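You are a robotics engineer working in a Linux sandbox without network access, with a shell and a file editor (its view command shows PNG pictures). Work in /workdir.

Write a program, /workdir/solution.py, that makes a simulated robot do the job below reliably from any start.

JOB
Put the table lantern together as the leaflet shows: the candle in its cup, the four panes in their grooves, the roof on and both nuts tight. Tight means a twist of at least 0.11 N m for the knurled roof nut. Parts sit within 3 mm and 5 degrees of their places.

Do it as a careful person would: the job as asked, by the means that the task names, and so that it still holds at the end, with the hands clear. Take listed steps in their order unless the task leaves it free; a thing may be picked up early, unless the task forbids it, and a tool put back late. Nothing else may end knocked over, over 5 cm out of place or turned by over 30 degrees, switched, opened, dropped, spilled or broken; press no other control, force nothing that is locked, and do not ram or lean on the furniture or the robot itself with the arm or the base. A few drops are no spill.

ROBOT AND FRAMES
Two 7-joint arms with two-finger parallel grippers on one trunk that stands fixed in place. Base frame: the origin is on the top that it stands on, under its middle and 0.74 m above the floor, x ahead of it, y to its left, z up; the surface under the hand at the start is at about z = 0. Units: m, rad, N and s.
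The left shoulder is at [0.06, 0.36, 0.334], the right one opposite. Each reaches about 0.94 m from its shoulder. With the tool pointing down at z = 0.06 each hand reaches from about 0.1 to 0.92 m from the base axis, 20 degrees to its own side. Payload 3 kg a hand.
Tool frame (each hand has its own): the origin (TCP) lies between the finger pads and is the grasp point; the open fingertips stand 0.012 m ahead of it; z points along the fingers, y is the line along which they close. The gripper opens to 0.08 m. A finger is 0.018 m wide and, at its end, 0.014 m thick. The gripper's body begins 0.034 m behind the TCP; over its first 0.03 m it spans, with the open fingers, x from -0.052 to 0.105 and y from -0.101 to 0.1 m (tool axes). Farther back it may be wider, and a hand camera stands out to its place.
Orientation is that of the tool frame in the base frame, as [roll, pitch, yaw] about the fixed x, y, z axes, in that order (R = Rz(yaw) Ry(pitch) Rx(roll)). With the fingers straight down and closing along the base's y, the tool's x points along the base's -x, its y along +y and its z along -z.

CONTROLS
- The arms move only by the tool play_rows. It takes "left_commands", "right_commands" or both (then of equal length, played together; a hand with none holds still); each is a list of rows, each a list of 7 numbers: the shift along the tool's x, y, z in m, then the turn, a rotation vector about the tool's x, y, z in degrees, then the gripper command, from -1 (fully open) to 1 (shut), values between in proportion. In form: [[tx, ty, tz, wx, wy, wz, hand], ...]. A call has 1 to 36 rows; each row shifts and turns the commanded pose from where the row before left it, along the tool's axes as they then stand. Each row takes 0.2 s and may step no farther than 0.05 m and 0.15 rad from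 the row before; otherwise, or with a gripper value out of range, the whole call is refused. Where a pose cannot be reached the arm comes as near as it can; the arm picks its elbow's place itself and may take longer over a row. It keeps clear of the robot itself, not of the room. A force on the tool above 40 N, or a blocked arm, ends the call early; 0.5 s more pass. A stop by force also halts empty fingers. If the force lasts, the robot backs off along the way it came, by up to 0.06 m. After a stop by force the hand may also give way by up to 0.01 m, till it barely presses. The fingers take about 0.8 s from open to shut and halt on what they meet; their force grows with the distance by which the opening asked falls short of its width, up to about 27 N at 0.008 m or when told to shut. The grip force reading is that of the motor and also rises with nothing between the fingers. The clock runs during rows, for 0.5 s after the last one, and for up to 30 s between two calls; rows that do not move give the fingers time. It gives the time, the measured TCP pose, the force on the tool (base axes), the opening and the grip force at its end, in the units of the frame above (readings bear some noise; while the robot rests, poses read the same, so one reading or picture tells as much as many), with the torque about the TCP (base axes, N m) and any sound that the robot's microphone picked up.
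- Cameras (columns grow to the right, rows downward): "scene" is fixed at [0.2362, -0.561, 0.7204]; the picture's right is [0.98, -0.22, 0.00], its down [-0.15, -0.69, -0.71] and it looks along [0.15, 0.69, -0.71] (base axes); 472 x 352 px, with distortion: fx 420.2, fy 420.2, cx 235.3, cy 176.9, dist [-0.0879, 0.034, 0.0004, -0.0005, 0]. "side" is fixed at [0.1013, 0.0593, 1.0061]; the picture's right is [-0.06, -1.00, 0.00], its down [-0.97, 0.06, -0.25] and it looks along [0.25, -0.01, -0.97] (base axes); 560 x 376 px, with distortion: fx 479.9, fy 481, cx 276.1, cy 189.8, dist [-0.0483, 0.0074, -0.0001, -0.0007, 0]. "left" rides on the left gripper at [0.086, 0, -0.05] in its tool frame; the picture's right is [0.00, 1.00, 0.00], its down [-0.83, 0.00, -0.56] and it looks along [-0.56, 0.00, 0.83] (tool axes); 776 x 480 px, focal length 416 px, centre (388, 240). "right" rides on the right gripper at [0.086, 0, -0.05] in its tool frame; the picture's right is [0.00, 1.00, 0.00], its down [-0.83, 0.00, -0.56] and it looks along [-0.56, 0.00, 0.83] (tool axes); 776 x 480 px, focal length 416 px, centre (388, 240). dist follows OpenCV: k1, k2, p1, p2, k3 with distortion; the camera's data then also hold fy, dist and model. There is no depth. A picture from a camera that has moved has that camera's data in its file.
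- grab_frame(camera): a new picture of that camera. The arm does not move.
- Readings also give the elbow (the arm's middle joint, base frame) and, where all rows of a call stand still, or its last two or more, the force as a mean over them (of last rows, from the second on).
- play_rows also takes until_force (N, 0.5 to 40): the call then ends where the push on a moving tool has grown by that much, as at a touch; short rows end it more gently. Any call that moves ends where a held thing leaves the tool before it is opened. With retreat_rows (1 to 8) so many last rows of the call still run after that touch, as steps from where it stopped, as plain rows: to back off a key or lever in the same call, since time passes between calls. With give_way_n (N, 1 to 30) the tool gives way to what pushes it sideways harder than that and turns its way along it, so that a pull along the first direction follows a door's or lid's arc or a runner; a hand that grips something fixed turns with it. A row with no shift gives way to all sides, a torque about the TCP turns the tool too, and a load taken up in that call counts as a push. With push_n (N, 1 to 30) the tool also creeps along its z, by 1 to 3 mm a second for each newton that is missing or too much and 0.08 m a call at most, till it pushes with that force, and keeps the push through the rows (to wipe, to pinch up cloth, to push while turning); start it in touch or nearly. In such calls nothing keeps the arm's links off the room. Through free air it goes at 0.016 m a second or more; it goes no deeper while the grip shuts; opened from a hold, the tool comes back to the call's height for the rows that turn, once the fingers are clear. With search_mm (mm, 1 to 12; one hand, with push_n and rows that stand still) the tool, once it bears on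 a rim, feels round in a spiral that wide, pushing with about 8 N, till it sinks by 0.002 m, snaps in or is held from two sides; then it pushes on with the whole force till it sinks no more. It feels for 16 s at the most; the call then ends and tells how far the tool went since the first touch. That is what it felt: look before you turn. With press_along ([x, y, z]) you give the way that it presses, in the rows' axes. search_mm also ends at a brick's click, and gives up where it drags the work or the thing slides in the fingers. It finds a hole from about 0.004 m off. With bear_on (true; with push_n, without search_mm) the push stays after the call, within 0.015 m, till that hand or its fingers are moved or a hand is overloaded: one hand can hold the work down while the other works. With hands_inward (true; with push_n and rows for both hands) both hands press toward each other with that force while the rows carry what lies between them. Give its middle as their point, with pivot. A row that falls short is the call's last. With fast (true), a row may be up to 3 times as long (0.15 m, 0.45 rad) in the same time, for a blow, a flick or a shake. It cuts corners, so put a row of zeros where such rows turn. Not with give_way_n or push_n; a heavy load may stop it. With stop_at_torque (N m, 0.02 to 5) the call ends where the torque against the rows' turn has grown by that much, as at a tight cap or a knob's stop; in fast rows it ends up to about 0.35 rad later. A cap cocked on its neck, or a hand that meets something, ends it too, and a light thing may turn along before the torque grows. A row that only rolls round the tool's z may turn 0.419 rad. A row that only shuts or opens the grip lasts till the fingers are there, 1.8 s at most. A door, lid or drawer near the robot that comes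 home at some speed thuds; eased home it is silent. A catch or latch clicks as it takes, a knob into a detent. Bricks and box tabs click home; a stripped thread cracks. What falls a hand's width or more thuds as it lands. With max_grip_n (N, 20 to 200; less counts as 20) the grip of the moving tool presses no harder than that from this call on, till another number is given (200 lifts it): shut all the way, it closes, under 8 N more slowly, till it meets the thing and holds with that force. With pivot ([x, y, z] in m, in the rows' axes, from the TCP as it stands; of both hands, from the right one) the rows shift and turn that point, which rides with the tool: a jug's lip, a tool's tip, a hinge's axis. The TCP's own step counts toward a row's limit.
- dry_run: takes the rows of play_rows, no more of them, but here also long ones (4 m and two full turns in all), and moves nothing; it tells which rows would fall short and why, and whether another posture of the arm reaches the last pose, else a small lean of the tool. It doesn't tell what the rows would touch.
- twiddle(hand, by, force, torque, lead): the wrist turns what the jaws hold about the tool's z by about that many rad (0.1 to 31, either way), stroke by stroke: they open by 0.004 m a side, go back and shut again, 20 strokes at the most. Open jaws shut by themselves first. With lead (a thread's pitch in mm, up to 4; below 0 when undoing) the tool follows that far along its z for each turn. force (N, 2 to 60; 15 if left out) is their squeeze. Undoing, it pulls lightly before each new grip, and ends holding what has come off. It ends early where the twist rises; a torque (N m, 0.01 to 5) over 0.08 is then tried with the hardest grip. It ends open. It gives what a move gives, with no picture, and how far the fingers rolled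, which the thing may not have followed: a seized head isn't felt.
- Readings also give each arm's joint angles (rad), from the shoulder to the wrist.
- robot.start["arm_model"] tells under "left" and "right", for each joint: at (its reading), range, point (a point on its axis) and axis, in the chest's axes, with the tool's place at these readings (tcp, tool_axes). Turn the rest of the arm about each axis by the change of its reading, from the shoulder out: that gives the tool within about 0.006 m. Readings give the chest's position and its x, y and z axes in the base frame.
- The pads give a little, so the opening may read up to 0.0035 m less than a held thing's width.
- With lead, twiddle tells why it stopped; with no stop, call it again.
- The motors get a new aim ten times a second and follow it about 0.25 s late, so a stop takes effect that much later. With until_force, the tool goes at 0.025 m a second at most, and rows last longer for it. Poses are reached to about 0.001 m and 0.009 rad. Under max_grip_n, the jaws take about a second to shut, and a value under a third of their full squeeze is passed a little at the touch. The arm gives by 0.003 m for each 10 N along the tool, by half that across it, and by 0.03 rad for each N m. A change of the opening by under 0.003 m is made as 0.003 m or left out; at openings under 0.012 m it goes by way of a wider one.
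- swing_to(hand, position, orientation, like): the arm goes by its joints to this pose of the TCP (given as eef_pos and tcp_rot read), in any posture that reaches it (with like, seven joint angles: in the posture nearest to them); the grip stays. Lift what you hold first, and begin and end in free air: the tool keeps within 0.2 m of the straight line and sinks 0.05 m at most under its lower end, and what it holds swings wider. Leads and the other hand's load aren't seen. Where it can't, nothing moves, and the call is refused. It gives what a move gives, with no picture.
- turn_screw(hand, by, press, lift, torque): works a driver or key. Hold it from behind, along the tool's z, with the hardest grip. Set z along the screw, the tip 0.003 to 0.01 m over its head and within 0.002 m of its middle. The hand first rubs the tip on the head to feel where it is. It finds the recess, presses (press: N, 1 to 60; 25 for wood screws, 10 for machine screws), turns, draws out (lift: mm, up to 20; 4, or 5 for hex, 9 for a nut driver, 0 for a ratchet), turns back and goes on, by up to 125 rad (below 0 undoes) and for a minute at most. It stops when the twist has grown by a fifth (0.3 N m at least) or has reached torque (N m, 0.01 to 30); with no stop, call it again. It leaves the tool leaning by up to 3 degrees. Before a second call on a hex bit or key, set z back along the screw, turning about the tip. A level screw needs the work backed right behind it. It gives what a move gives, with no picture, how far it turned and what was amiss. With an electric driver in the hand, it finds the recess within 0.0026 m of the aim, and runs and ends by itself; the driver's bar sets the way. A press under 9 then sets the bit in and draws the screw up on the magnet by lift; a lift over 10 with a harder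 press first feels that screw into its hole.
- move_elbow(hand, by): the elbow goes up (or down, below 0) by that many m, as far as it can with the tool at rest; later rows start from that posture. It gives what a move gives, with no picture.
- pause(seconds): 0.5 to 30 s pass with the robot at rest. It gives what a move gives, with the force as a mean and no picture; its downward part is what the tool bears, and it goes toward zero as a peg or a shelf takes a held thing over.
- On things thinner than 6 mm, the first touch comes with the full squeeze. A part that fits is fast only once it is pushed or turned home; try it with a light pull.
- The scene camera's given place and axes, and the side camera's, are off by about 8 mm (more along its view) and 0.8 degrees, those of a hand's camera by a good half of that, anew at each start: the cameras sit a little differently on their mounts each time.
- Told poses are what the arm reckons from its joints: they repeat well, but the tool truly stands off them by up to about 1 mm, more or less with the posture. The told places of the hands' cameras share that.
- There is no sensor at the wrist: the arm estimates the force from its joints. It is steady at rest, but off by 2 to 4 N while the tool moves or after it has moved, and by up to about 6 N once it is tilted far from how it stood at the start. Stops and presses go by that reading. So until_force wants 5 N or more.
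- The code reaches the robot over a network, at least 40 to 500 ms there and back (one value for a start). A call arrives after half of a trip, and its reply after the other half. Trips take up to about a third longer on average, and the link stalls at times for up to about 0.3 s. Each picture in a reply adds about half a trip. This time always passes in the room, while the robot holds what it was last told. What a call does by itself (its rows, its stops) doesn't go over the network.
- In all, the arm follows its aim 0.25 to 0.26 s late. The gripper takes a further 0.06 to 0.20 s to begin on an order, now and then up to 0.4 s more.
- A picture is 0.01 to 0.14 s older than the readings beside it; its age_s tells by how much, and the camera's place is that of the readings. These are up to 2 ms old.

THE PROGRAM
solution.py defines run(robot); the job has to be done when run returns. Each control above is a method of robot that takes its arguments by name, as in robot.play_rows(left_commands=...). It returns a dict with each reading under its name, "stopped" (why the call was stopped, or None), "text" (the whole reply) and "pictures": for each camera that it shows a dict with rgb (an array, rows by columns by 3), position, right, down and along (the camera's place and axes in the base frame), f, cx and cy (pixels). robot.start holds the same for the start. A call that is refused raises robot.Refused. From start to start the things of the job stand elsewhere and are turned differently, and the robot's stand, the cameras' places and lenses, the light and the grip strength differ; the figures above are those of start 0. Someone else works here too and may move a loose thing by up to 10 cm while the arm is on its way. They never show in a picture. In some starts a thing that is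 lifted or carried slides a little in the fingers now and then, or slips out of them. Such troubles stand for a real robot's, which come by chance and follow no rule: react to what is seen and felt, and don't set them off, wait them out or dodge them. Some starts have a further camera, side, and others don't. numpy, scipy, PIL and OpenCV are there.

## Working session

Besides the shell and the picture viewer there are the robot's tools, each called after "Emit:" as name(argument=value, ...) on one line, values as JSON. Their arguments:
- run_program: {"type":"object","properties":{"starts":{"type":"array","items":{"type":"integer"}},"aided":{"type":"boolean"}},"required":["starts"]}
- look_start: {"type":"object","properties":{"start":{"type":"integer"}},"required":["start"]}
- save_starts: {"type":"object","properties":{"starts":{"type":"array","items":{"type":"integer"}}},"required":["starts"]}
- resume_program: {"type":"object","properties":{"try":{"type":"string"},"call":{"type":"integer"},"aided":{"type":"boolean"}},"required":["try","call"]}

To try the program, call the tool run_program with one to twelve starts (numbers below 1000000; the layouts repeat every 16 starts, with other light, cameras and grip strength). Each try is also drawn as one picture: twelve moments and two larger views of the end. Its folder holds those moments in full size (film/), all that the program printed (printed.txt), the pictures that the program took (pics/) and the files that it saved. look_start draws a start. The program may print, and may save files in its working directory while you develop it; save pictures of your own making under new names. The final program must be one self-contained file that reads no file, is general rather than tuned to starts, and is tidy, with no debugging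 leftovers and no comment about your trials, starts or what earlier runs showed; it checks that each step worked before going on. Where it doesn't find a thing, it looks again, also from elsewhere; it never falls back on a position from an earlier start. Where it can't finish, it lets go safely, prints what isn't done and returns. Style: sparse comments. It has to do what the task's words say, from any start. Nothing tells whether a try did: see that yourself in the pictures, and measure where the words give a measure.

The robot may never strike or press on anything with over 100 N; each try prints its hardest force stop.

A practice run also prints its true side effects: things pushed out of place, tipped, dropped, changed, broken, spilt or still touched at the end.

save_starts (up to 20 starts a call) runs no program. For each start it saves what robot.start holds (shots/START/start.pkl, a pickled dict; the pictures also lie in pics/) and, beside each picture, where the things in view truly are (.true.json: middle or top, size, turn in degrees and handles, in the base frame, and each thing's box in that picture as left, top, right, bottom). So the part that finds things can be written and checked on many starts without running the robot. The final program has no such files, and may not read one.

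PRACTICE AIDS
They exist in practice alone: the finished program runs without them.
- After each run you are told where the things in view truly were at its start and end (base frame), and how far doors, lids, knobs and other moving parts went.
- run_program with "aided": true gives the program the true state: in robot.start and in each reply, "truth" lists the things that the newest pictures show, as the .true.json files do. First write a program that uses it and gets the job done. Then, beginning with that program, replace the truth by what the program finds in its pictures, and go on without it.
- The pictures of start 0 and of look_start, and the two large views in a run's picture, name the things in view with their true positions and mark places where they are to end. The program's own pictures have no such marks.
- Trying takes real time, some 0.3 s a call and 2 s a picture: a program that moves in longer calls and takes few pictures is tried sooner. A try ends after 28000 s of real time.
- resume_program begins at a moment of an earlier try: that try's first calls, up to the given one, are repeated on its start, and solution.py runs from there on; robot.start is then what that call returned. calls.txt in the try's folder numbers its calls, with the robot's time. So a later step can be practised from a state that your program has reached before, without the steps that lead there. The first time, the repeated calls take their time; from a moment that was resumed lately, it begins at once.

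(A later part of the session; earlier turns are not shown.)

```bash
cd /workdir && cat dev/p2_vision.py
```

```text
# ------------------------------------------------------------------ vision

class Shot:
    """A hand camera's picture, with the tool pose and the opening it was taken at."""

    def __init__(self, hand, picture, tool, opening, mounts):
        self.hand, self.tool, self.opening, self.mounts = hand, tool, opening, mounts
        self.f, self.centre = picture["f"], np.array([picture["cx"], picture["cy"]]) - 0.5
        rgb = np.asarray(picture["rgb"], np.float32)
        self.size = np.array(rgb.shape[1::-1])
        self.table = table_colour(rgb)  # dbg
        self.rgb = cv2.GaussianBlur(rgb / table_colour(rgb), (0, 0), 0.6)

    @property
    def camera(self):
        return self.tool @ self.mounts[self.hand]

    def project(self, P):
        C = apply(inv(self.camera), P)
        return self.f * C[..., :2] / np.maximum(C[..., 2:], 1e-3) + self.centre

    def rays(self, uv):
        d = np.concatenate([(uv - self.centre) / self.f, np.ones_like(uv[..., :1])], -1)
        return d @ self.camera[:3, :3].T

    def on_plane(self, uv, z):
        d, eye = self.rays(np.asarray(uv, float)), self.camera[:3, 3]
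        return eye + d * ((z - eye[2]) / d[..., 2:])

    def inside(self, uv, margin=0):
        return np.all((uv >= margin) & (uv <= self.size - 1 - margin), axis=-1)

    def sample(self, uv, image=None):
        grid = uv.reshape(-1, uv.shape[-2], 2).astype(np.float32)
        image = self.rgb if image is None else image
        out = cv2.remap(image, grid, None, cv2.INTER_LINEAR, borderMode=cv2.BORDER_REPLICATE)
        return out.reshape(uv.shape[:-1] + image.shape[2:])

    def hits(self, uv, bodies):
        """Depth and material of what each pixel shows, among the bodies and the fingers."""
        d = self.rays(uv)
        depth, stuff = np.full(len(d), np.inf), np.zeros(len(d), int)
        for shape, T in [*bodies, (finger_shape(self.opening), self.tool)]:
            t = shape.cast(apply(inv(T), self.camera[:3, 3]), d @ T[:3, :3])
            k, t = t.argmin(1), t.min(1)
            nearer = t < depth
            depth[nearer], stuff[nearer] = t[nearer], shape.stuff[k[nearer]]
        return depth, stuff


def table_colour(rgb):
    """Median colour of the light wood, by which pictures are balanced."""
    px = rgb[::6, ::6].reshape(-1, 3) + 1
    r, g, b = px.T
    wood = (g > 45) & (g / r > 0.72) & (g / r < 1.03) & (b / g > 0.55) & (b / g < 0.93)
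    return np.median(px[wood] if wood.sum() > 50 else px, axis=0)


def outline(shot, shape, T, others, step):
    """Points of the shape that the shot should show on a border between two materials."""
    eye = apply(inv(T), shot.camera[:3, 3])
    index, unit, along = shape.edges(eye, step * norm(eye - shape.centre.mean(0)) / shot.f)
    P = shape.centre[index] + shape.half[index] * unit
    W = apply(T, P)
    uv = shot.project(W)
    depth = apply(inv(shot.camera), W)[:, 2]
    tangent = shot.project(W + 1e-4 * along @ T[:3, :3].T) - uv
    keep = (shot.inside(uv, 5) & (depth > 0.02) & (norm(tangent) * depth > 0.1e-4 * shot.f)
            & (shape.stuff[index] != UNKNOWN))
    index, P, uv, depth, tangent = (a[keep] for a in (index, P, uv, depth, tangent))
    normal = tangent[:, ::-1] * (1, -1) / norm(tangent)[:, None]
    own = shape.stuff[index]
    bodies = [(shape, T), *others]
    (d0, s0), (d1, s1) = (shot.hits(uv + k * normal, bodies) for k in (-0.7, 0.7))
    flip = s1 == own
    normal[flip] *= -1
    d_in, s_in = np.where(flip, d1, d0), np.where(flip, s1, s0)
    d_out, s_out = np.where(flip, d0, d1), np.where(flip, s0, s1)
    s_far = shot.hits(uv + 3.5 * normal, bodies)[1]
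    keep = ((s_in == own) & (s_out != own) & (s_far == s_out) & (s_out != UNKNOWN)
            & (d_in > depth - 0.006) & (d_out > depth - 0.003))
    return dict(P=P[keep], uv=uv[keep], normal=normal[keep], own=own[keep])


def find_edges(shot, pts, reach):
    """Offset of the picture's edge from each outline point along its normal; NaN for none."""
    if not len(pts["uv"]):
        return np.zeros(0)
    s = np.arange(-reach - 2.5, reach + 2.6, 0.5)
    n = pts["normal"][:, None]
    line = pts["uv"][:, None] + s[:, None] * n
    side = n[..., ::-1] * (1, -1)
    rgb = sum(shot.sample(line + k * side) for k in (-1.2, 0, 1.2)) / 3
    value = np.einsum("nsc,nc->ns", rgb, TELLS[pts["own"]])
    drop = value[:, :-4] - value[:, 4:]
    s = s[2:-2]
    peak = (drop[:, 1:-1] >= drop[:, :-2]) & (drop[:, 1:-1] > drop[:, 2:])
    within = value[:, :-6] > LEVEL[pts["own"], None]
    score = np.where(peak & within, np.minimum(drop[:, 1:-1], 0.45), 0)
    k = (score * np.exp(-0.5 * (s[1:-1] / reach) ** 2)).argmax(1)
    i = np.arange(len(k))
    a, b, c = drop[i, k], drop[i, k + 1], drop[i, k + 2]
    offset = s[k + 1] + 0.25 * (a - c) / np.minimum(a - 2 * b + c, -1e-6)
    return np.where(score[i, k] > CONTRAST[pts["own"]], offset, np.nan)


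def slopes(shot, W, normal):
    """How an outline point's offset changes with a twist of the camera, in its own axes."""
    C = apply(inv(shot.camera), W)
    g = np.column_stack([normal, -(normal * C[:, :2]).sum(1) / C[:, 2]]) * shot.f / C[:, 2:]
    return np.hstack([g, np.cross(C, g)])


def adjoint(T):
    R, p = T[:3, :3], T[:3, 3]
    return np.block([[R, np.cross(p, R.T).T], [np.zeros((3, 3)), R]])


STANDING = (0.05, 0.05, 0, 0, 0, 0.3)


def fit(shots, shape, T, freedom=STANDING, others=(), reach=8, mount=False, pivot=None):
    """Move the shape, within its freedom, onto the pictures' edges; with mount, the camera too.

    The freedom is along and about the axes of the pivot, or else the base's at the shape's middle.
    Returns the pose and the share of its outline that lies on an edge.
    """
    prior = (np.r_[freedom, np.repeat([0.005, 0.012], 3) * mount] + 1e-7) ** -2
    about = inv(T) @ (pose(apply(T, shape.centre[0])) if pivot is None else pivot)
    moved, good, count = np.zeros(12), 0, 0
    for r in [reach, *np.geomspace(reach, 2, 5), 2]:
        H, g, good, count = np.diag(prior), -prior * moved, 0, 0
        for shot in shots:
            pts = outline(shot, shape, T, others, 5)
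            offset = find_edges(shot, pts, r)
            seen = ~np.isnan(offset)
            G = slopes(shot, apply(T, pts["P"][seen]), pts["normal"][seen])
            J = np.hstack([G @ adjoint(inv(shot.camera) @ T @ about), -G])
            e = offset[seen]
            w = 1 / (1 + (e / (0.4 * r)) ** 2) ** 2 / (0.5 * r) ** 2
            H, g = H + J.T @ (J * w[:, None]), g + J.T @ (w * e)
            good, count = good + (np.abs(e) < 1.3).sum(), count + len(offset)
        step = np.linalg.solve(H, g)
        moved += step
        T = T @ about @ twist(step[:6]) @ inv(about)
        if mount:
            shots[0].mounts[shots[0].hand] = shots[0].mounts[shots[0].hand] @ twist(step[6:])
    return T, good / max(count, 15)


def ramp(x, a, b):
    return np.clip((x - a) / (b - a), 0, 1)


def likeness(shot, stuff):
    """Per pixel, from 0 to 1: how much it looks like the material."""
    r, g, b = shot.rgb.transpose(2, 0, 1) + 0.02
    if stuff == BLACK:
        return ramp(r + g, 1.0, 0.7) * ramp(b / r, 0.55, 0.8)
    if stuff == WAX:
        return ramp(b / (r + g), 0.53, 0.58) * ramp(g, 0.6, 0.85)
    if stuff == BRASS:
        return ramp(b / r, 0.72, 0.56) * ramp(g / r, 0.55, 0.72) * ramp(r, 0.3, 0.5)
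    return ramp(g / r, 0.88, 0.76) * ramp(r, 0.3, 0.5) * ramp(b / r, 0.85, 0.7)


def unhidden(shot, others):
    """Quarter-size mask of the pixels that show neither the fingers nor the other bodies."""
    w, h = shot.size // 4
    pixels = np.stack(np.meshgrid(np.arange(w), np.arange(h)), -1).reshape(-1, 2) * 4 + 1.5
    hidden = np.isfinite(shot.hits(pixels, others)[0]).reshape(h, w)
    return (~ndimage.binary_dilation(hidden)).astype(np.float32)


def seen_as(shots, masks, stuff, P):
    """Likeness at points (rows by columns by 3), averaged over the shots that show them."""
    total, count = np.zeros(P.shape[:2], np.float32), np.zeros(P.shape[:2], np.float32)
    for shot, mask in zip(shots, masks):
        uv = shot.project(P)
        shown = shot.inside(uv) * shot.sample((uv - 1.5) / 4, mask)
        total += shown * shot.sample(uv, likeness(shot, stuff))
        count += shown
    return total / np.maximum(count, 0.5)


def disc(stuff, z, inner, outer):
    return [(stuff, z, 1, lambda u, v: np.hypot(u, v) < inner),
            (stuff, z, -1, lambda u, v: np.abs(np.hypot(u, v) - outer) < 0.004)]


def slab(stuff, z, a, b):
    return [(stuff, z, 1, lambda u, v: np.abs(np.maximum(abs(u) - a, abs(v) - b) + 0.012) < 0.009),
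            (stuff, z, -1, lambda u, v: np.abs(np.maximum(abs(u) - a, abs(v) - b) - 0.012) < 0.006)]


def posts(u, v):
    return (np.abs(abs(u) - 0.052) < 0.006) & (np.abs(abs(v) - 0.052) < 0.006)


def strip(z, weight, shift=0.0):
    return WAX, z, weight, lambda u, v: (abs(u) < 0.205) & (np.abs(v + 0.095 - 0.64 * z - shift) < 0.007)


@dataclass
class Kind:
    """A sort of thing: its shape, its look in level slices, the turn after which it repeats,
    the height, width and jaw opening at which it is taken, and its length if it can be stood up."""
    name: str
    shape: Shape
    slices: list
    period: float = 0.0
    height: float = 0.0
    width: float = 0.0
    opening: float = 0.0
    length: float = 0.0

    def middle(self, T):
        return apply(T, (0, 0, self.length / 2))[:2]

    def on_side(self, x, y, yaw):
        """Its pose when it lies at that spot, with its top toward the yaw."""
        return flat(x, y, yaw) @ pose((-self.length / 2, 0, self.width / 2), rot((0, np.pi / 2, 0)))


KINDS = {k.name: k for k in (
    Kind("frame", FRAME, slab(BLACK, 0.015, 0.064, 0.064) + [(BLACK, 0.125, 0.5, posts)], np.pi / 2),
    Kind("roof", ROOF, slab(BLACK, 0.003, 0.066, 0.066), np.pi / 2, 0.047, 0.034, 0.056),
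    Kind("rack", RACK, slab(WOOD, 0.022, 0.062, 0.078), np.pi),
    Kind("cup", CUP, disc(BRASS, 0.015, 0.02, 0.034), 0, 0.024, 0.044, 0.062),
    Kind("candle", CANDLE, disc(WAX, CANDLE_HEIGHT, 0.016, 0.026), 0, 0.06, 0.036, 0.056, CANDLE_HEIGHT),
    Kind("pane", PANE, [], np.pi, PANE_HEIGHT - 0.012, 0.003, 0.024),
    Kind("nut", NUT, disc(BRASS, 0.009, 0.009, 0.02), 0, 0.0155, 0.0196, 0.029, NUT_HEIGHT),
    Kind("leaflet", LEAFLET, [strip(0.008, 0.6), strip(0.008, -0.8, -0.018), strip(0.07, 0.2),
                              strip(0.14, 0.2)], 2 * np.pi))}
LYING_CANDLE = Kind("candle", CANDLE, slab(WAX, 0.018, CANDLE_HEIGHT / 2, 0.018), np.pi)


def candidates(shots, kind, others, centre=(0.35, 0.0), radius=0.65, level=0.0):
    """Standing poses where the slices fit best, with their scores."""
    cell = 0.006 if kind.name == "leaflet" else 0.003 if kind.period else 0.002
    half = 0.24 if kind.name == "leaflet" else 0.12 if kind.period else 0.04
    ticks = np.arange(-int((radius + half) / cell), int((radius + half) / cell) + 1) * cell
    X, Y = np.meshgrid(centre[0] + ticks, centre[1] + ticks)
    masks = [unhidden(shot, others) for shot in shots]
    maps = {key: seen_as(shots, masks, key[0], np.stack([X, Y, 0 * X + key[1] + level], -1))
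            for key in {s[:2] for s in kind.slices}}
    x, y = np.meshgrid(*[np.arange(-int(half / cell), int(half / cell) + 1) * cell] * 2)
    best, turn = np.full(X.shape, -9.0), np.zeros(X.shape)
    for yaw in np.arange(0, kind.period + 1e-9, 3 * DEG):
        u, v = x * np.cos(yaw) + y * np.sin(yaw), y * np.cos(yaw) - x * np.sin(yaw)
        kernels = {key: np.zeros(x.shape, np.float32) for key in maps}
        for stuff, z, weight, region in kind.slices:
            kernels[stuff, z] += weight * region(u, v) / region(u, v).sum()
        score = sum(cv2.filter2D(maps[key], -1, kernels[key]) for key in maps)
        turn[score > best] = yaw
        best = np.maximum(best, score)
    best[np.hypot(X - centre[0], Y - centre[1]) > radius] = -9
    peaks = np.argwhere((best == ndimage.maximum_filter(best, int(half / 2 / cell) * 2 + 1))
                        & (best > 0.25))
    peaks = sorted(map(tuple, peaks), key=lambda p: -best[p])[:5]
    return [(flat(X[p], Y[p], turn[p]), best[p]) for p in peaks]


def studs_shown(shots, T):
    """How much brass the shots show at the places of the frame's studs."""
    P = apply(T, [[(s, s, STUD_TOP - 0.005) for s in (-STUD, STUD)]])
    return seen_as(shots, [unhidden(shot, ()) for shot in shots], BRASS, P).mean()


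def circled(shots, T):
    """Pose of the frame in shots from around it. The error that turns with the hand goes to the mount."""
    J, seen = [1e-3 * np.eye(4)], [1e-3 * np.r_[T[:2, 3], 0, 0]]
    for shot in shots:
        for S, _ in candidates([shot], KINDS["frame"], ROBOT, T[:2, 3], 0.05)[:1]:
            J.append(np.hstack([np.eye(2), -shot.tool[:2, :2]]))
            seen.append(S[:2, 3])
    x, y, *error = np.linalg.lstsq(np.vstack(J), np.concatenate(seen), rcond=None)[0]
    shots[0].mounts[shots[0].hand][:2, 3] += error
    T = fit(shots, FRAME, flat(x, y, heading(T)), reach=16, mount=True)[0]
    return max((T, T @ flat(0, 0, np.pi / 2)), key=lambda T: studs_shown(shots, T))


def holes_shown(shot, T):
    """How much lighter than the plate around them the shot shows the places of the roof's holes."""
    a = np.arange(12) * np.pi / 6
    rings = np.multiply.outer([0.0015, 0.0075], np.column_stack([np.cos(a), np.sin(a), 0 * a]))
    steps = []
    for s in (-STUD, STUD):
        uv = shot.project(apply(T, rings + (s, s, ROOF_PLATE / 2)))
        if shot.inside(uv).all() and np.isinf(shot.hits(uv[1], ())[0]).all():
            hole, plate = np.median(shot.sample(uv)[..., 0], axis=1)
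            steps.append(hole - plate)
    return np.mean(steps or [0])


def wick_shown(shot, T):
    """How much the place of a lying candle's wick stands out from the table beside it."""
    P = [[(0, y, CANDLE_HEIGHT + z) for z in np.arange(3, 8) * MM] for y in (-0.003, 0, 0.003)]
    left, wick, right = shot.sample(shot.project(apply(T, P))).mean(1)
    return norm(2 * wick - left - right)


def resting(shot, kind, T, others):
    """Fit a thing from above, and tell apart the ways in which it may rest."""
    ways = [T]
    if kind.name == "nut":
        (x, y), yaw = kind.middle(T), np.arctan2(T[1, 2], T[0, 2])
        ways = [flat(x, y)] + [kind.on_side(x, y, yaw + turn * DEG) for turn in (0, -30, 30, -60, 60, 90)]
    T, share = max((fit([shot], kind.shape, way, others=others, reach=10) for way in ways),
                   key=lambda fitted: fitted[1] + 0.1 * stands(fitted[0]))
    if kind.name == "roof" and T[2, 3] < FLOOR:
        T = max((T, T @ flat(0, 0, np.pi / 2)), key=lambda T: holes_shown(shot, T))
    if kind.name == "candle" and not stands(T):
        dbg('wick', [round(wick_shown(shot, S), 3) for S in (T, T @ pose((0, 0, kind.length), rot((np.pi, 0, 0))))])
        T = max((T, T @ pose((0, 0, kind.length), rot((np.pi, 0, 0)))), key=lambda T: wick_shown(shot, T))
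    return T, share


def search(shots, kind, others):
    """Poses of the things of this kind that the shots show, the surest first."""
    guesses, found = candidates(shots, kind, others), []
    if kind.name == "candle":
        guesses += [(kind.on_side(*T[:2, 3], heading(T)), score)
                    for T, score in candidates(shots, LYING_CANDLE, others)]
    for T, score in guesses:
        share = 1
        if kind.name != "leaflet":
            T, share = fit(shots, kind.shape, T, others=others)
        dbg('     cand', kind.name, T[:3, 3] * 1000, round(heading(T) / DEG, 1), round(score, 2), round(share, 2))
        if share > 0.4 and score * share > 0.3:
            found.append((score * share, T))
    return [T for _, T in sorted(found, key=lambda f: -f[0])]


def slid_down(shot, shape, T):
    """Pose of a gripped thing after the slide along its axis that explains its level edges best."""
    index, unit, along = shape.edges(apply(inv(T), shot.camera[:3, 3]), 0.001)
    level = (np.abs(along @ T[:3, :3].T @ shot.tool[:3, 1]) > 0.7) & (shape.stuff[index] != UNKNOWN)
    P = (shape.centre[index] + shape.half[index] * unit)[level]

    def support(T):
        W = apply(T, P)
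        uv = shot.project(W)
        uv = uv[shot.inside(uv, 4) & (shot.hits(uv, [(shape, T)])[0] > apply(inv(shot.camera), W)[:, 2] - MM)]
        step = norm(np.subtract(*shot.sample(np.stack([uv + (0, 2), uv - (0, 2)])))) if len(uv) else []
        return np.tanh(np.divide(step, 0.4)).sum() / max(len(uv), 10)

    slides = np.arange(-8, 56) * MM / 2
    scores = [support(T @ pose((0, 0, -s))) / (1 + 20 * abs(s)) + 0.06 * (s == 0) for s in slides]
    return T @ pose((0, 0, -slides[np.argmax(scores)]))


def roof_in_hand(shot, T, others):
    """Pose of the gripped roof, which may have slid and swung between the fingers."""
    options = [(0.4, T)]
    for slide in (0, 0.004, 0.008):
        seen, share = fit([shot], ROOF, T @ pose((0, 0, -slide)), (0.0015, 0.0005, 0.008, 0.035, 0.04, 0.025),
                          others, reach=16, pivot=shot.tool)
        options.append((share - 4 * slide, seen))
    return max(options, key=lambda option: option[0])[1]


def pane_corner(shot, T, corner, reach):
    """Row at which the near edge of a pane that is seen edge-on ends, or None."""
    at, inner = shot.project(apply(T, [corner, (*corner[:2], PANE_HEIGHT / 2)]))
    out = (at - inner) / norm(at - inner)
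    s = np.arange(-reach, 25, 0.5)
    line = at + s[:, None] * out
    rgb = shot.sample(np.stack([line + k * out[::-1] * (1, -1) for k in (-1.5, 0, 1.5)])).mean(0)
    step = norm(rgb[6:] - rgb[:-6])
    peak = (step == ndimage.maximum_filter1d(step, 9)) & (step > 0.15)
    k = (np.minimum(step, 0.35) * peak * np.exp(-2 * (s[3:-3] / reach) ** 2)).argmax()
    return line[k + 3, 1] if peak[k] else None


def pane_in_hand(shot, T, freedom, ends=(PANE_HEIGHT,), reach=60):
    """Pose of a gripped pane within its plane, from the ends of its near edge."""
    seen = fit([shot], PANE, T, (0, 0.002, 0, 0.02, 0, 0.02), reach=6, pivot=T)[0] if 0 in ends else T
    corners = [(-PANE_WIDTH / 2, 0, z) for z in ends]
    rows = [pane_corner(shot, seen, corner, reach) for corner in corners]
    prior = np.add(freedom, 1e-7) ** -2
    grip, moved = pose(shot.tool[:3, 3], T[:3, :3]), np.zeros(6)
    for _ in range(4):
        H, g = np.diag(prior), -prior * moved
        for corner, row in zip(corners, rows):
            if row is not None:
                P = apply(grip @ twist(moved) @ inv(grip) @ T, [corner])
                J = (slopes(shot, P, np.array([[0.0, 1.0]])) @ adjoint(inv(shot.camera) @ grip))[0]
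                H, g = H + np.outer(J, J), g + J * (row - shot.project(P)[0, 1])
        moved += np.linalg.solve(H, g)
    return grip @ twist(moved) @ inv(grip) @ T
```

```bash
cd /workdir && cat dev/p4_arm.py dev/p5_plan.py
```

```text
# -------------------------------------------------------------------- arms

DOWN = np.diag([-1.0, 1.0, -1.0])


def down(x, y, z, yaw):
    """Tool pose with the fingers straight down and the camera looking along the heading yaw."""
    return pose((x, y, z), rot((0, 0, yaw)) @ DOWN)


def raised(T, dz):
    return pose((0, 0, dz)) @ T


class Setback(Exception):
    """A step didn't work."""


class Chain:
    """Kinematics of one arm, for many postures at once."""

    def __init__(self, model, chest):
        self.at, self.limits = np.array(model["at"]), np.array(model["range"])
        self.points = apply(chest, model["point"])
        self.axes = np.array(model["axis"]) @ chest[:3, :3].T
        self.axes /= norm(self.axes)[:, None]
        self.tool = chest @ pose(model["tcp"], Rotation.from_matrix(
            np.array(model["tool_axes"]).T).as_matrix())
        self.shoulder = self.points[0]

    def forward(self, q):
        """Tool poses, and each joint's point and axis."""
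        T = np.tile(np.eye(4), (len(q), 1, 1))
        points, axes = [], []
        for p, a, turn in zip(self.points, self.axes, (q - self.at).T):
            points.append(T[:, :3, :3] @ p + T[:, :3, 3])
            axes.append(T[:, :3, :3] @ a)
            R = rot(turn[:, None] * a)
            T[:, :3, 3] = points[-1] - (T[:, :3, :3] @ R) @ p
            T[:, :3, :3] = T[:, :3, :3] @ R
        return T @ self.tool, np.stack(points, 1), np.stack(axes, 1)

    def solve(self, targets):
        """Elbow-up postures for the tool poses, and how awkward they are (inf: out of reach)."""
        targets = np.array(targets).reshape(-1, 4, 4)
        seeds = np.array([[0, -0.1, 0, 2.2, -0.25, 0.9, 0], [0, -0.1, 0, 2.2, 0.25, 0.9, 0]])
        goal = np.repeat(targets, len(seeds), axis=0)
        d = goal[:, :3, 3] - self.shoulder
        q = np.tile(seeds, (len(targets), 1))
        q[:, 0] += np.arctan2(d[:, 1], d[:, 0]) * self.axes[0, 2]
        T, _, axes = self.forward(q)
        x, want = T[:, :3, 0], goal[:, :3, 0]
        q[:, 6] = np.arctan2((np.cross(x, want) * axes[:, 6]).sum(1), (x * want).sum(1))
        low, high = self.limits.T
        ease = np.array([0, 0, 1.0, 0, 0.5, 0, 0])
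        for i in range(60):
            q[:, 6] = wrap(q[:, 6] - self.limits[6].mean()) + self.limits[6].mean()
            T, points, axes = self.forward(q)
            error = np.hstack([goal[:, :3, 3] - T[:, :3, 3], 0.3 * Rotation.from_matrix(
                goal[:, :3, :3] @ T[:, :3, :3].transpose(0, 2, 1)).as_rotvec()])
            J = np.concatenate([np.cross(axes, T[:, None, :3, 3] - points), 0.3 * axes], 2)
            beyond = q - np.clip(q, low + 0.16, high - 0.16)
            soft = (ease + 200 * (beyond != 0) * (np.arange(7) < 6)) * (1e-4 if i < 50 else 0)
            pull = np.where(beyond != 0, beyond, q) * soft
            H = J @ J.transpose(0, 2, 1) + (soft + 3e-4)[:, :, None] * np.eye(7)
            step = np.linalg.solve(H, J @ error[..., None] - pull[..., None])[..., 0]
            q += step / np.maximum(1, np.abs(step).max(1) / 0.25)[:, None]
        margin = np.minimum(q - low, high - q).min(1)
        cost = q ** 2 @ ease + 8 * np.maximum(0, 0.4 - margin) ** 2 + np.maximum(0, 1.4 - q[:, 3])
        cost[(norm(error) > 5e-4) | (margin < 0.01)] = np.inf
        best = cost.reshape(len(targets), -1).argmin(1) + len(seeds) * np.arange(len(targets))
        return q[best], cost[best]


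def camera_pose(picture):
    axes = np.column_stack([picture[k] for k in ("right", "down", "along")])
    return pose(picture["position"], Rotation.from_matrix(axes).as_matrix())


class Arms:
    """The robot's controls in terms of poses in the base frame."""

    def __init__(self, robot):
        self.robot, self.now = robot, robot.start
        chest = pose(self.now["chest position"], np.array(self.now["chest axes"]).T)
        self.chain = {h: Chain(self.now["arm_model"][h], chest) for h in HANDS}
        self.aim = {h: self.tool(h) for h in HANDS}
        self.grip = dict.fromkeys(HANDS, -1.0)
        self.told = {h: inv(self.tool(h)) @ camera_pose(self.now["pictures"][h]) for h in HANDS}
        self.mounts = {h: self.told[h].copy() for h in HANDS}

    def tool(self, hand):
        return pose(self.now[hand + "_eef_pos"],
                    Rotation.from_euler("xyz", self.now[hand + "_tcp_rot"]).as_matrix())

    def joints(self, hand):
        return np.array(self.now[hand + "_joint angles"])

    def opening(self, hand):
        return self.now[hand + "_opening"]

    def twist(self, hand):
        return self.now[hand + "_torque"][2]

    def call(self, control, **arguments):
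        try:
            self.now = getattr(self.robot, control)(**arguments)
        except self.robot.Refused as refusal:
            raise Setback(f"{control} was refused: {refusal}") from None
        return self.now["stopped"]

    def rows(self, hand, goals, step, turn):
        rows, A = [], self.aim[hand]
        for B in goals:
            shift, spin = B[:3, 3] - A[:3, 3], rotvec(inv(A) @ B)
            n = int(max(norm(shift) / step, norm(spin) / turn)) + 1
            for i in range(n):
                local = shift @ A[:3, :3] @ rot(spin * i / n) / n
                rows.append([float(v) for v in (*local, *(spin / n / DEG), self.grip[hand])])
            A = B
        return rows

    def move(self, hand, *goals, step=0.03, turn=0.12, **options):
        """Straight lines through the goals; returns why it was stopped, if it was."""
        rows = self.rows(hand, goals, step, turn)
        for i in range(0, len(rows), 36):
            stopped = self.call("play_rows", **{hand + "_commands": rows[i:i + 36]}, **options)
            if stopped:
                break
        distance, angle = gap(self.tool(hand), goals[-1])
        arrived = not stopped and distance < 0.004 and angle < 0.03
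        self.aim[hand] = goals[-1] if arrived else self.tool(hand)
        return stopped or (None if arrived else "fell short")

    def go(self, hand, *goals, **options):
        stopped = self.move(hand, *goals, **options)
        if stopped:
            raise Setback(f"the {hand} arm stopped: {stopped}")

    def reaches(self, hand, *goals):
        rows = self.rows(hand, goals, 0.25, 1.0)
        return "fall short" not in self.robot.dry_run(**{hand + "_commands": rows})["text"]

    def swing(self, hand, goal, like=None):
        """Go by the joints; long ways in halves."""
        chain = self.chain[hand]
        if like is None:
            (like,), (cost,) = chain.solve(goal)
            if np.isinf(cost):
                raise Setback(f"a place is out of the {hand} arm's reach")
        # Up and down, the arm passes folded and turned inward, clear of what stands behind the table.
        low, high = sorted((goal[2, 3], self.aim[hand][2, 3]))
        steep = low < 0.65 and high > 0.85
        folded = np.array([-0.45 * SIDE[hand] * chain.axes[0, 2], -0.7, 0, 1.7, 0, 1.8, 0])
        half = folded if steep else (self.joints(hand) + like) / 2
        between, middle = chain.forward(half[None])[0][0], (self.aim[hand] + goal)[:3, 3] / 2
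        if steep or norm(between[:3, 3] - middle) > 0.15:
            self.swing(hand, raised(between, max(0, middle[2] - between[2, 3])), half)
            return self.swing(hand, goal, like)
        try:
            stopped = self.call(
                "swing_to", hand=hand, position=goal[:3, 3].tolist(), like=like.tolist(),
                orientation=Rotation.from_matrix(goal[:3, :3]).as_euler("xyz").tolist())
        except Setback:
            # Close to the other arm only straight rows are taken, and they may end a little short.
            dbg('swing refused')
            stopped = self.move(hand, pose(middle, between[:3, :3]), goal)
        self.aim[hand] = self.tool(hand) if stopped else goal
        if np.greater(gap(self.aim[hand], goal), (0.04, 0.2)).any():
            raise Setback(f"the {hand} arm stopped: {stopped}")

    def jaws(self, hand, opening):
        self.grip[hand] = float(np.clip(1 - opening / 0.04, -1, 1))
        row = [0.0] * 6 + [self.grip[hand]]
        self.call("play_rows", **{hand + "_commands": [row] * 2})

    def look(self, hand):
        picture = self.robot.grab_frame(camera=hand)["pictures"][hand]
        tool = camera_pose(picture) @ inv(self.told[hand])
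        return Shot(hand, picture, tool, self.opening(hand), self.mounts)

    def viewpoint(self, hand, target, yaw, pitch, distance):
        """Tool pose whose camera looks at the target, pitched down by that angle."""
        along = np.array([np.cos(yaw) * np.cos(pitch), np.sin(yaw) * np.cos(pitch), -np.sin(pitch)])
        right = np.array([-np.sin(yaw), np.cos(yaw), 0])
        axes = np.column_stack([right, np.cross(along, right), along])
        return pose(target - distance * along, axes) @ inv(self.told[hand])



# ---------------------------------------------------------------- planning

TRAVEL, CROWDED = 0.32, 0.28


@dataclass(eq=False)
class Thing:
    """A thing and its pose, which is relative to the frame or the rack where it sits in one."""
    kind: Kind
    local: np.ndarray
    on: "Thing" = None

    @property
    def T(self):
        return self.on.T @ self.local if self.on else self.local

    @property
    def body(self):
        return self.kind.shape, self.T


def cloud(bodies):
    return np.vstack([np.zeros((0, 3))] + [apply(T, shape.points) for shape, T in bodies])


def clearance(tool, wrist, opening, points):
    """How near the hand and the wrist come to the points."""
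    y = opening / 2
    # Columns along the fingers, in the tool frame: middle, half widths, front end.
    columns = [(0, 0, 0.023, 0.103, -0.034), (0, 0, 0.03, 0.098, -0.07), (0.0275, 0, 0.0795, 0.017, -0.043),
               (0, 0, 0.046, 0.026, -0.102), (0, -0.026, 0.038, 0.068, -0.102)]
    for s in (-1, 1):
        columns += [(0, s * (y + 0.0075), 0.011, 0.0075, 0.012), (0, s * (y + 0.014), 0.014, 0.014, -0.012)]
    P = apply(inv(tool), points)
    P = P[(norm(P[:, :2]) < 0.22) & (P[:, 2] < 0.05)]
    outside = [np.column_stack([np.abs(P[:, :2] - c[:2]) - c[2:4], P[:, 2] - c[4]]) for c in columns]
    Q = P - apply(inv(tool), wrist)
    outside.append(np.column_stack([norm(Q[:, :2]) - 0.085, Q[:, 2] - 0.06]))
    return min((norm(np.maximum(0, d)) + np.minimum(0, d.max(1))).min(initial=0.04) for d in outside)


def tipped(tool, angle):
    return tool @ pose(R=rot((0, angle, 0)))


def above(tool):
    return raised(tool, TRAVEL - tool[2, 3])


def facing(tool):
    return np.arctan2(-tool[0, 1], tool[1, 1])


def grasps(thing):
    """Tool poses that take the thing from above, some leaning about the line the jaws close on.

    What lies on its side is taken leaning far toward its top, so that it can be stood up.
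    """
    kind, T = thing.kind, thing.T
    if not stands(T):
        tool = tipped(down(kind.height - kind.length / 2 - 0.003, 0, 0.018, 0), 45 * DEG)
        return [flat(*kind.middle(T), np.arctan2(T[1, 2], T[0, 2]) + turn) @ tool
                for turn in ((0, np.pi) if kind.name == "nut" else (0,))]
    if kind.name == "pane":
        turns = 0, 180
        ways = [(lean, shift, rise) for rise in (0, 7) for lean, shift in ((0, 0), (12, 0), (0, 15), (0, -15))]
    else:
        turns = range(0, 360, 5)
        ways = [(lean, 0, 0) for lean in (0, -10, 10, -20, 20, -25, 33)]
    offsets = [tipped(pose(np.array([shift - 0.2 * lean, 0, -rise - min(0.13 * abs(lean), 3)]) * MM), lean * DEG)
               for lean, shift, rise in ways]
    return [T @ down(0, 0, kind.height, turn * DEG) @ offset for turn in turns for offset in offsets]


def grip_on(thing, tool):
    """The thing's pose in the frame of the tool that grips it; all but the roof face as the tool does."""
    kind, T = thing.kind, thing.T
    if not stands(T):
        T = kind.on_side(*kind.middle(T), facing(tool))
    elif kind.name != "roof":
        T = flat(*T[:2, 3], facing(tool), T[2, 3])
    held = inv(tool) @ T
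    held[1, 3] = 0
    return held


QUARTERS = np.arange(4) * np.pi / 2
NUT_RISE = 0.0053
# Per kind its seats in the frame, and per seat the ways in which the part may face.
SEATS = {
    "cup": [[flat(0, 0, a, FLOOR) for a in QUARTERS]],
    "candle": [[flat(0, 0, a, FLOOR + CUP_FLOOR) for a in QUARTERS]],
    "pane": [[flat(0, 0, a) @ flat(0, GROOVE, b, FLOOR) for b in QUARTERS[::2]] for a in QUARTERS],
    "roof": [[flat(0, 0, a, POST_TOP) for a in QUARTERS[::2]]],
    "nut": [[flat(0, 0, a) @ flat(-STUD, -STUD, b * DEG, POST_TOP + ROOF_PLATE + NUT_RISE)
             for b in (15, 45, 75)] for a in QUARTERS[::2]]}
# How far each part travels from its first possible touch to its seat.
ENTRY = {"cup": 0.007, "candle": CUP_HEIGHT - CUP_FLOOR, "pane": POST_TOP - FLOOR,
         "roof": STUD_TOP - POST_TOP, "nut": 0.005}
```

```bash
cd /workdir && cat dev/p6_job.py
```

```text
# ------------------------------------------------------------------- scene

COUNT = {"frame": 1, "leaflet": 1, "rack": 1, "roof": 1, "candle": 1, "cup": 1, "nut": 2}
VIEWS = (((0.2, 0.12, 0, 92, 0.55), (0.36, 0.12, 0, 82, 0.62)),
         ((0.2, 0.24, -50, 88, 0.5), (0.42, 0.26, 0, 85, 0.5), (0.42, -0.02, -30, 85, 0.5),
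          (0.14, 0.04, -110, 80, 0.5)))


class Scene:
    """What stands where, as the hands' cameras show it."""

    def __init__(self, robot):
        self.arms = Arms(robot)
        self.things = []
        self.frame = self.hand = self.load = None

    def named(self, name):
        return [thing for thing in self.things if thing.kind.name == name]

    def seated(self, name):
        return [thing for thing in self.named(name) if thing.on is self.frame]

    def loose(self, name):
        return [thing for thing in self.named(name) if thing.on is not self.frame]

    def bodies(self, *without):
        return ROBOT + [thing.body for thing in self.things if thing not in without]

    def hiding(self, *without):
        """All that may hide a thing in the working hand's picture."""
        carried = [(self.load.kind.shape, self.arms.tool(self.hand) @ self.load.local)] if self.load else []
        return self.bodies(*without) + carried

    def park(self, hand, bearing=0.0):
        """Raise the arm out of the way, with the narrow side of its shoulder turned to that bearing."""
        chain = self.arms.chain[hand]
        turn = np.clip(bearing, -1.3, 1.3) * chain.axes[0, 2]
        q = np.array([turn, -0.35, -0.4 * turn, 0.8, 0, 1.3, 0])
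        if np.abs(self.arms.joints(hand) - q).max() > 0.15:
            if norm((self.arms.aim[OTHER[hand]][:3, 3] - chain.shoulder)[:2]) < CROWDED:
                self.park(OTHER[hand])
            self.arms.swing(hand, chain.forward(q[None])[0][0], q)

    def use(self, hand, tool=None):
        """Make room for this hand, also at that pose."""
        other = OTHER[hand]
        d = np.array([1, 0]) if tool is None else (tool[:3, 3] - self.arms.chain[other].shoulder)[:2]
        if norm(d) < CROWDED:
            x, y = d - tool[:2, 1] * np.clip(d @ tool[:2, 1], -0.06, 0.06)
            self.park(other, np.arctan2(y, x))
        elif self.hand == other:
            self.park(other)
        self.hand = hand

    def overview(self, hand, views):
        self.use(hand)
        shots = []
        for x, y, yaw, pitch, distance in views:
            target = np.array([x, y * SIDE[hand], 0])
            tool = self.arms.viewpoint(hand, target, yaw * SIDE[hand] * DEG, pitch * DEG, distance)
            try:
                self.arms.swing(hand, tool)
            except Setback:
                dbg('view refused')
                continue
            shots.append(self.arms.look(hand))
        return shots

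    def calibrate(self, hand, overview):
        """Find the frame, and the camera's place on its mount by turning the hand over it."""
        arms = self.arms
        for T in [T for T, score in candidates(overview, KINDS["frame"], ROBOT)[:2] if score > 0.85]:
            yaws = wrap(heading(T), np.pi / 2) - SIDE[hand] * np.array([0, 80, 160, 220]) * DEG
            arms.swing(hand, down(*T[:2, 3], TRAVEL, yaws[0]))
            shots = []
            for yaw in yaws:
                arms.go(hand, down(*T[:2, 3], 0.22, yaw), turn=0.14)
                shots.append(arms.look(hand))
            arms.go(hand, above(arms.aim[hand]))
            T, share = fit(shots + overview, FRAME, circled(shots, T), reach=5, mount=True)
            dbg('calibrated', hand, T[:3, 3] * 1000, heading(T) / DEG, share, arms.mounts[hand][:3, 3] * 1000, [round(studs_shown(shots, T @ flat(0, 0, a)), 2) for a in (0, np.pi / 2)])
            if share > 0.7:
                self.frame = Thing(KINDS["frame"], T)
                return True
            arms.mounts[hand] = arms.told[hand].copy()
        return False

    def survey(self):
        for hand in HANDS:
            self.arms.go(hand, raised(self.arms.aim[hand], max(0.02, 0.4 - self.arms.aim[hand][2, 3])))
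            self.park(hand)
        shots = []
        for hand in HANDS:
            for views in VIEWS * 2:
                overview = self.overview(hand, views)
                if self.calibrate(hand, overview):
                    break
            else:
                raise Setback("the frame wasn't found")
            shots += overview
        self.things = [self.frame]
        self.discover(shots)

    def discover(self, shots):
        """Add the things that are missing, where the shots show them."""
        for name, count in COUNT.items():
            missing = count - len(self.named(name))
            for T in search(shots, KINDS[name], self.bodies())[:missing] if missing else ():
                thing = Thing(KINDS[name], T)
                self.things.append(thing)
                dbg('found', name, T[:3, 3] * 1000, round(heading(T) / DEG, 1))
                if name == "rack":
                    self.things += [Thing(KINDS["pane"], pose((0, y, SLOT_FLOOR)), thing)
                                    for y in SLOTS[len(self.seated("pane")):]]

    def find(self, name):
        for views in VIEWS:
            for hand in sorted(HANDS, key=lambda hand: hand != self.hand):
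                if not self.loose(name):
                    self.discover(self.overview(hand, views))
        if not self.loose(name):
            raise Setback(f"no {name} was found")

    def track(self, thing, shot):
        """Fit a thing on the table anew, around its place if it was moved; tells whether it is there.

        A covered frame is followed by its roof.
        """
        top = next((roof for roof in self.named("roof") if roof.on is thing), thing)
        kind, level, before = top.kind, POST_TOP * (top is not thing), thing.local

        def places():
            yield before
            others = self.hiding(thing, *(part for part in self.things if part.on is thing))
            for T, _ in candidates([shot], kind, others, before[:2, 3], 0.13, level):
                turn = wrap(heading(T) - heading(before), kind.period) if kind.period else 0
                yield flat(*T[:2, 3], heading(before) + turn)

        for thing.local in places():
            T, share = resting(shot, kind, raised(thing.local, level), self.hiding(top))
            dbg('track', thing.kind.name, T[:3, 3] * 1000, round(heading(T) / DEG, 2), 'moved', (T[:3, 3] - before[:3, 3]) * 1000, round(share, 2))
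            if share > 0.5:
                thing.local = raised(T, -level)
                return True
        thing.local = before
        return False

    def agreement(self, thing, shot):
        """The share of the thing's outline near which the shot shows an edge; 1 where it is out of view."""
        offsets = find_edges(shot, outline(shot, *thing.body, self.hiding(thing), 3), 4)
        return np.isfinite(offsets).mean() if len(offsets) > 25 else 1

    def watch(self, target, glimpse):
        """Look at the target and bring it and its neighbours up to date; they must have stayed.

        What shows only in a glimpse is fitted anew only where it has clearly moved.
        """
        shot, before = self.arms.look(self.hand), {thing: thing.T for thing in self.things if not thing.on}
        if not (glimpse and self.agreement(target, shot) > 0.75 or self.track(target, shot)):
            if target is not self.frame:
                self.things = [thing for thing in self.things if target not in (thing, thing.on)]
            raise Setback(f"the {target.kind.name} isn't where it was")
        for thing, T in before.items():
            if thing is not target and gap(T, target.T)[0] < 0.25 and self.agreement(thing, shot) < 0.3:
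                self.track(thing, shot)
            if np.greater(gap(T, thing.T), (0.012, 0.5)).any():
                raise Setback(f"the {thing.kind.name} rests otherwise than expected")
        return shot
```

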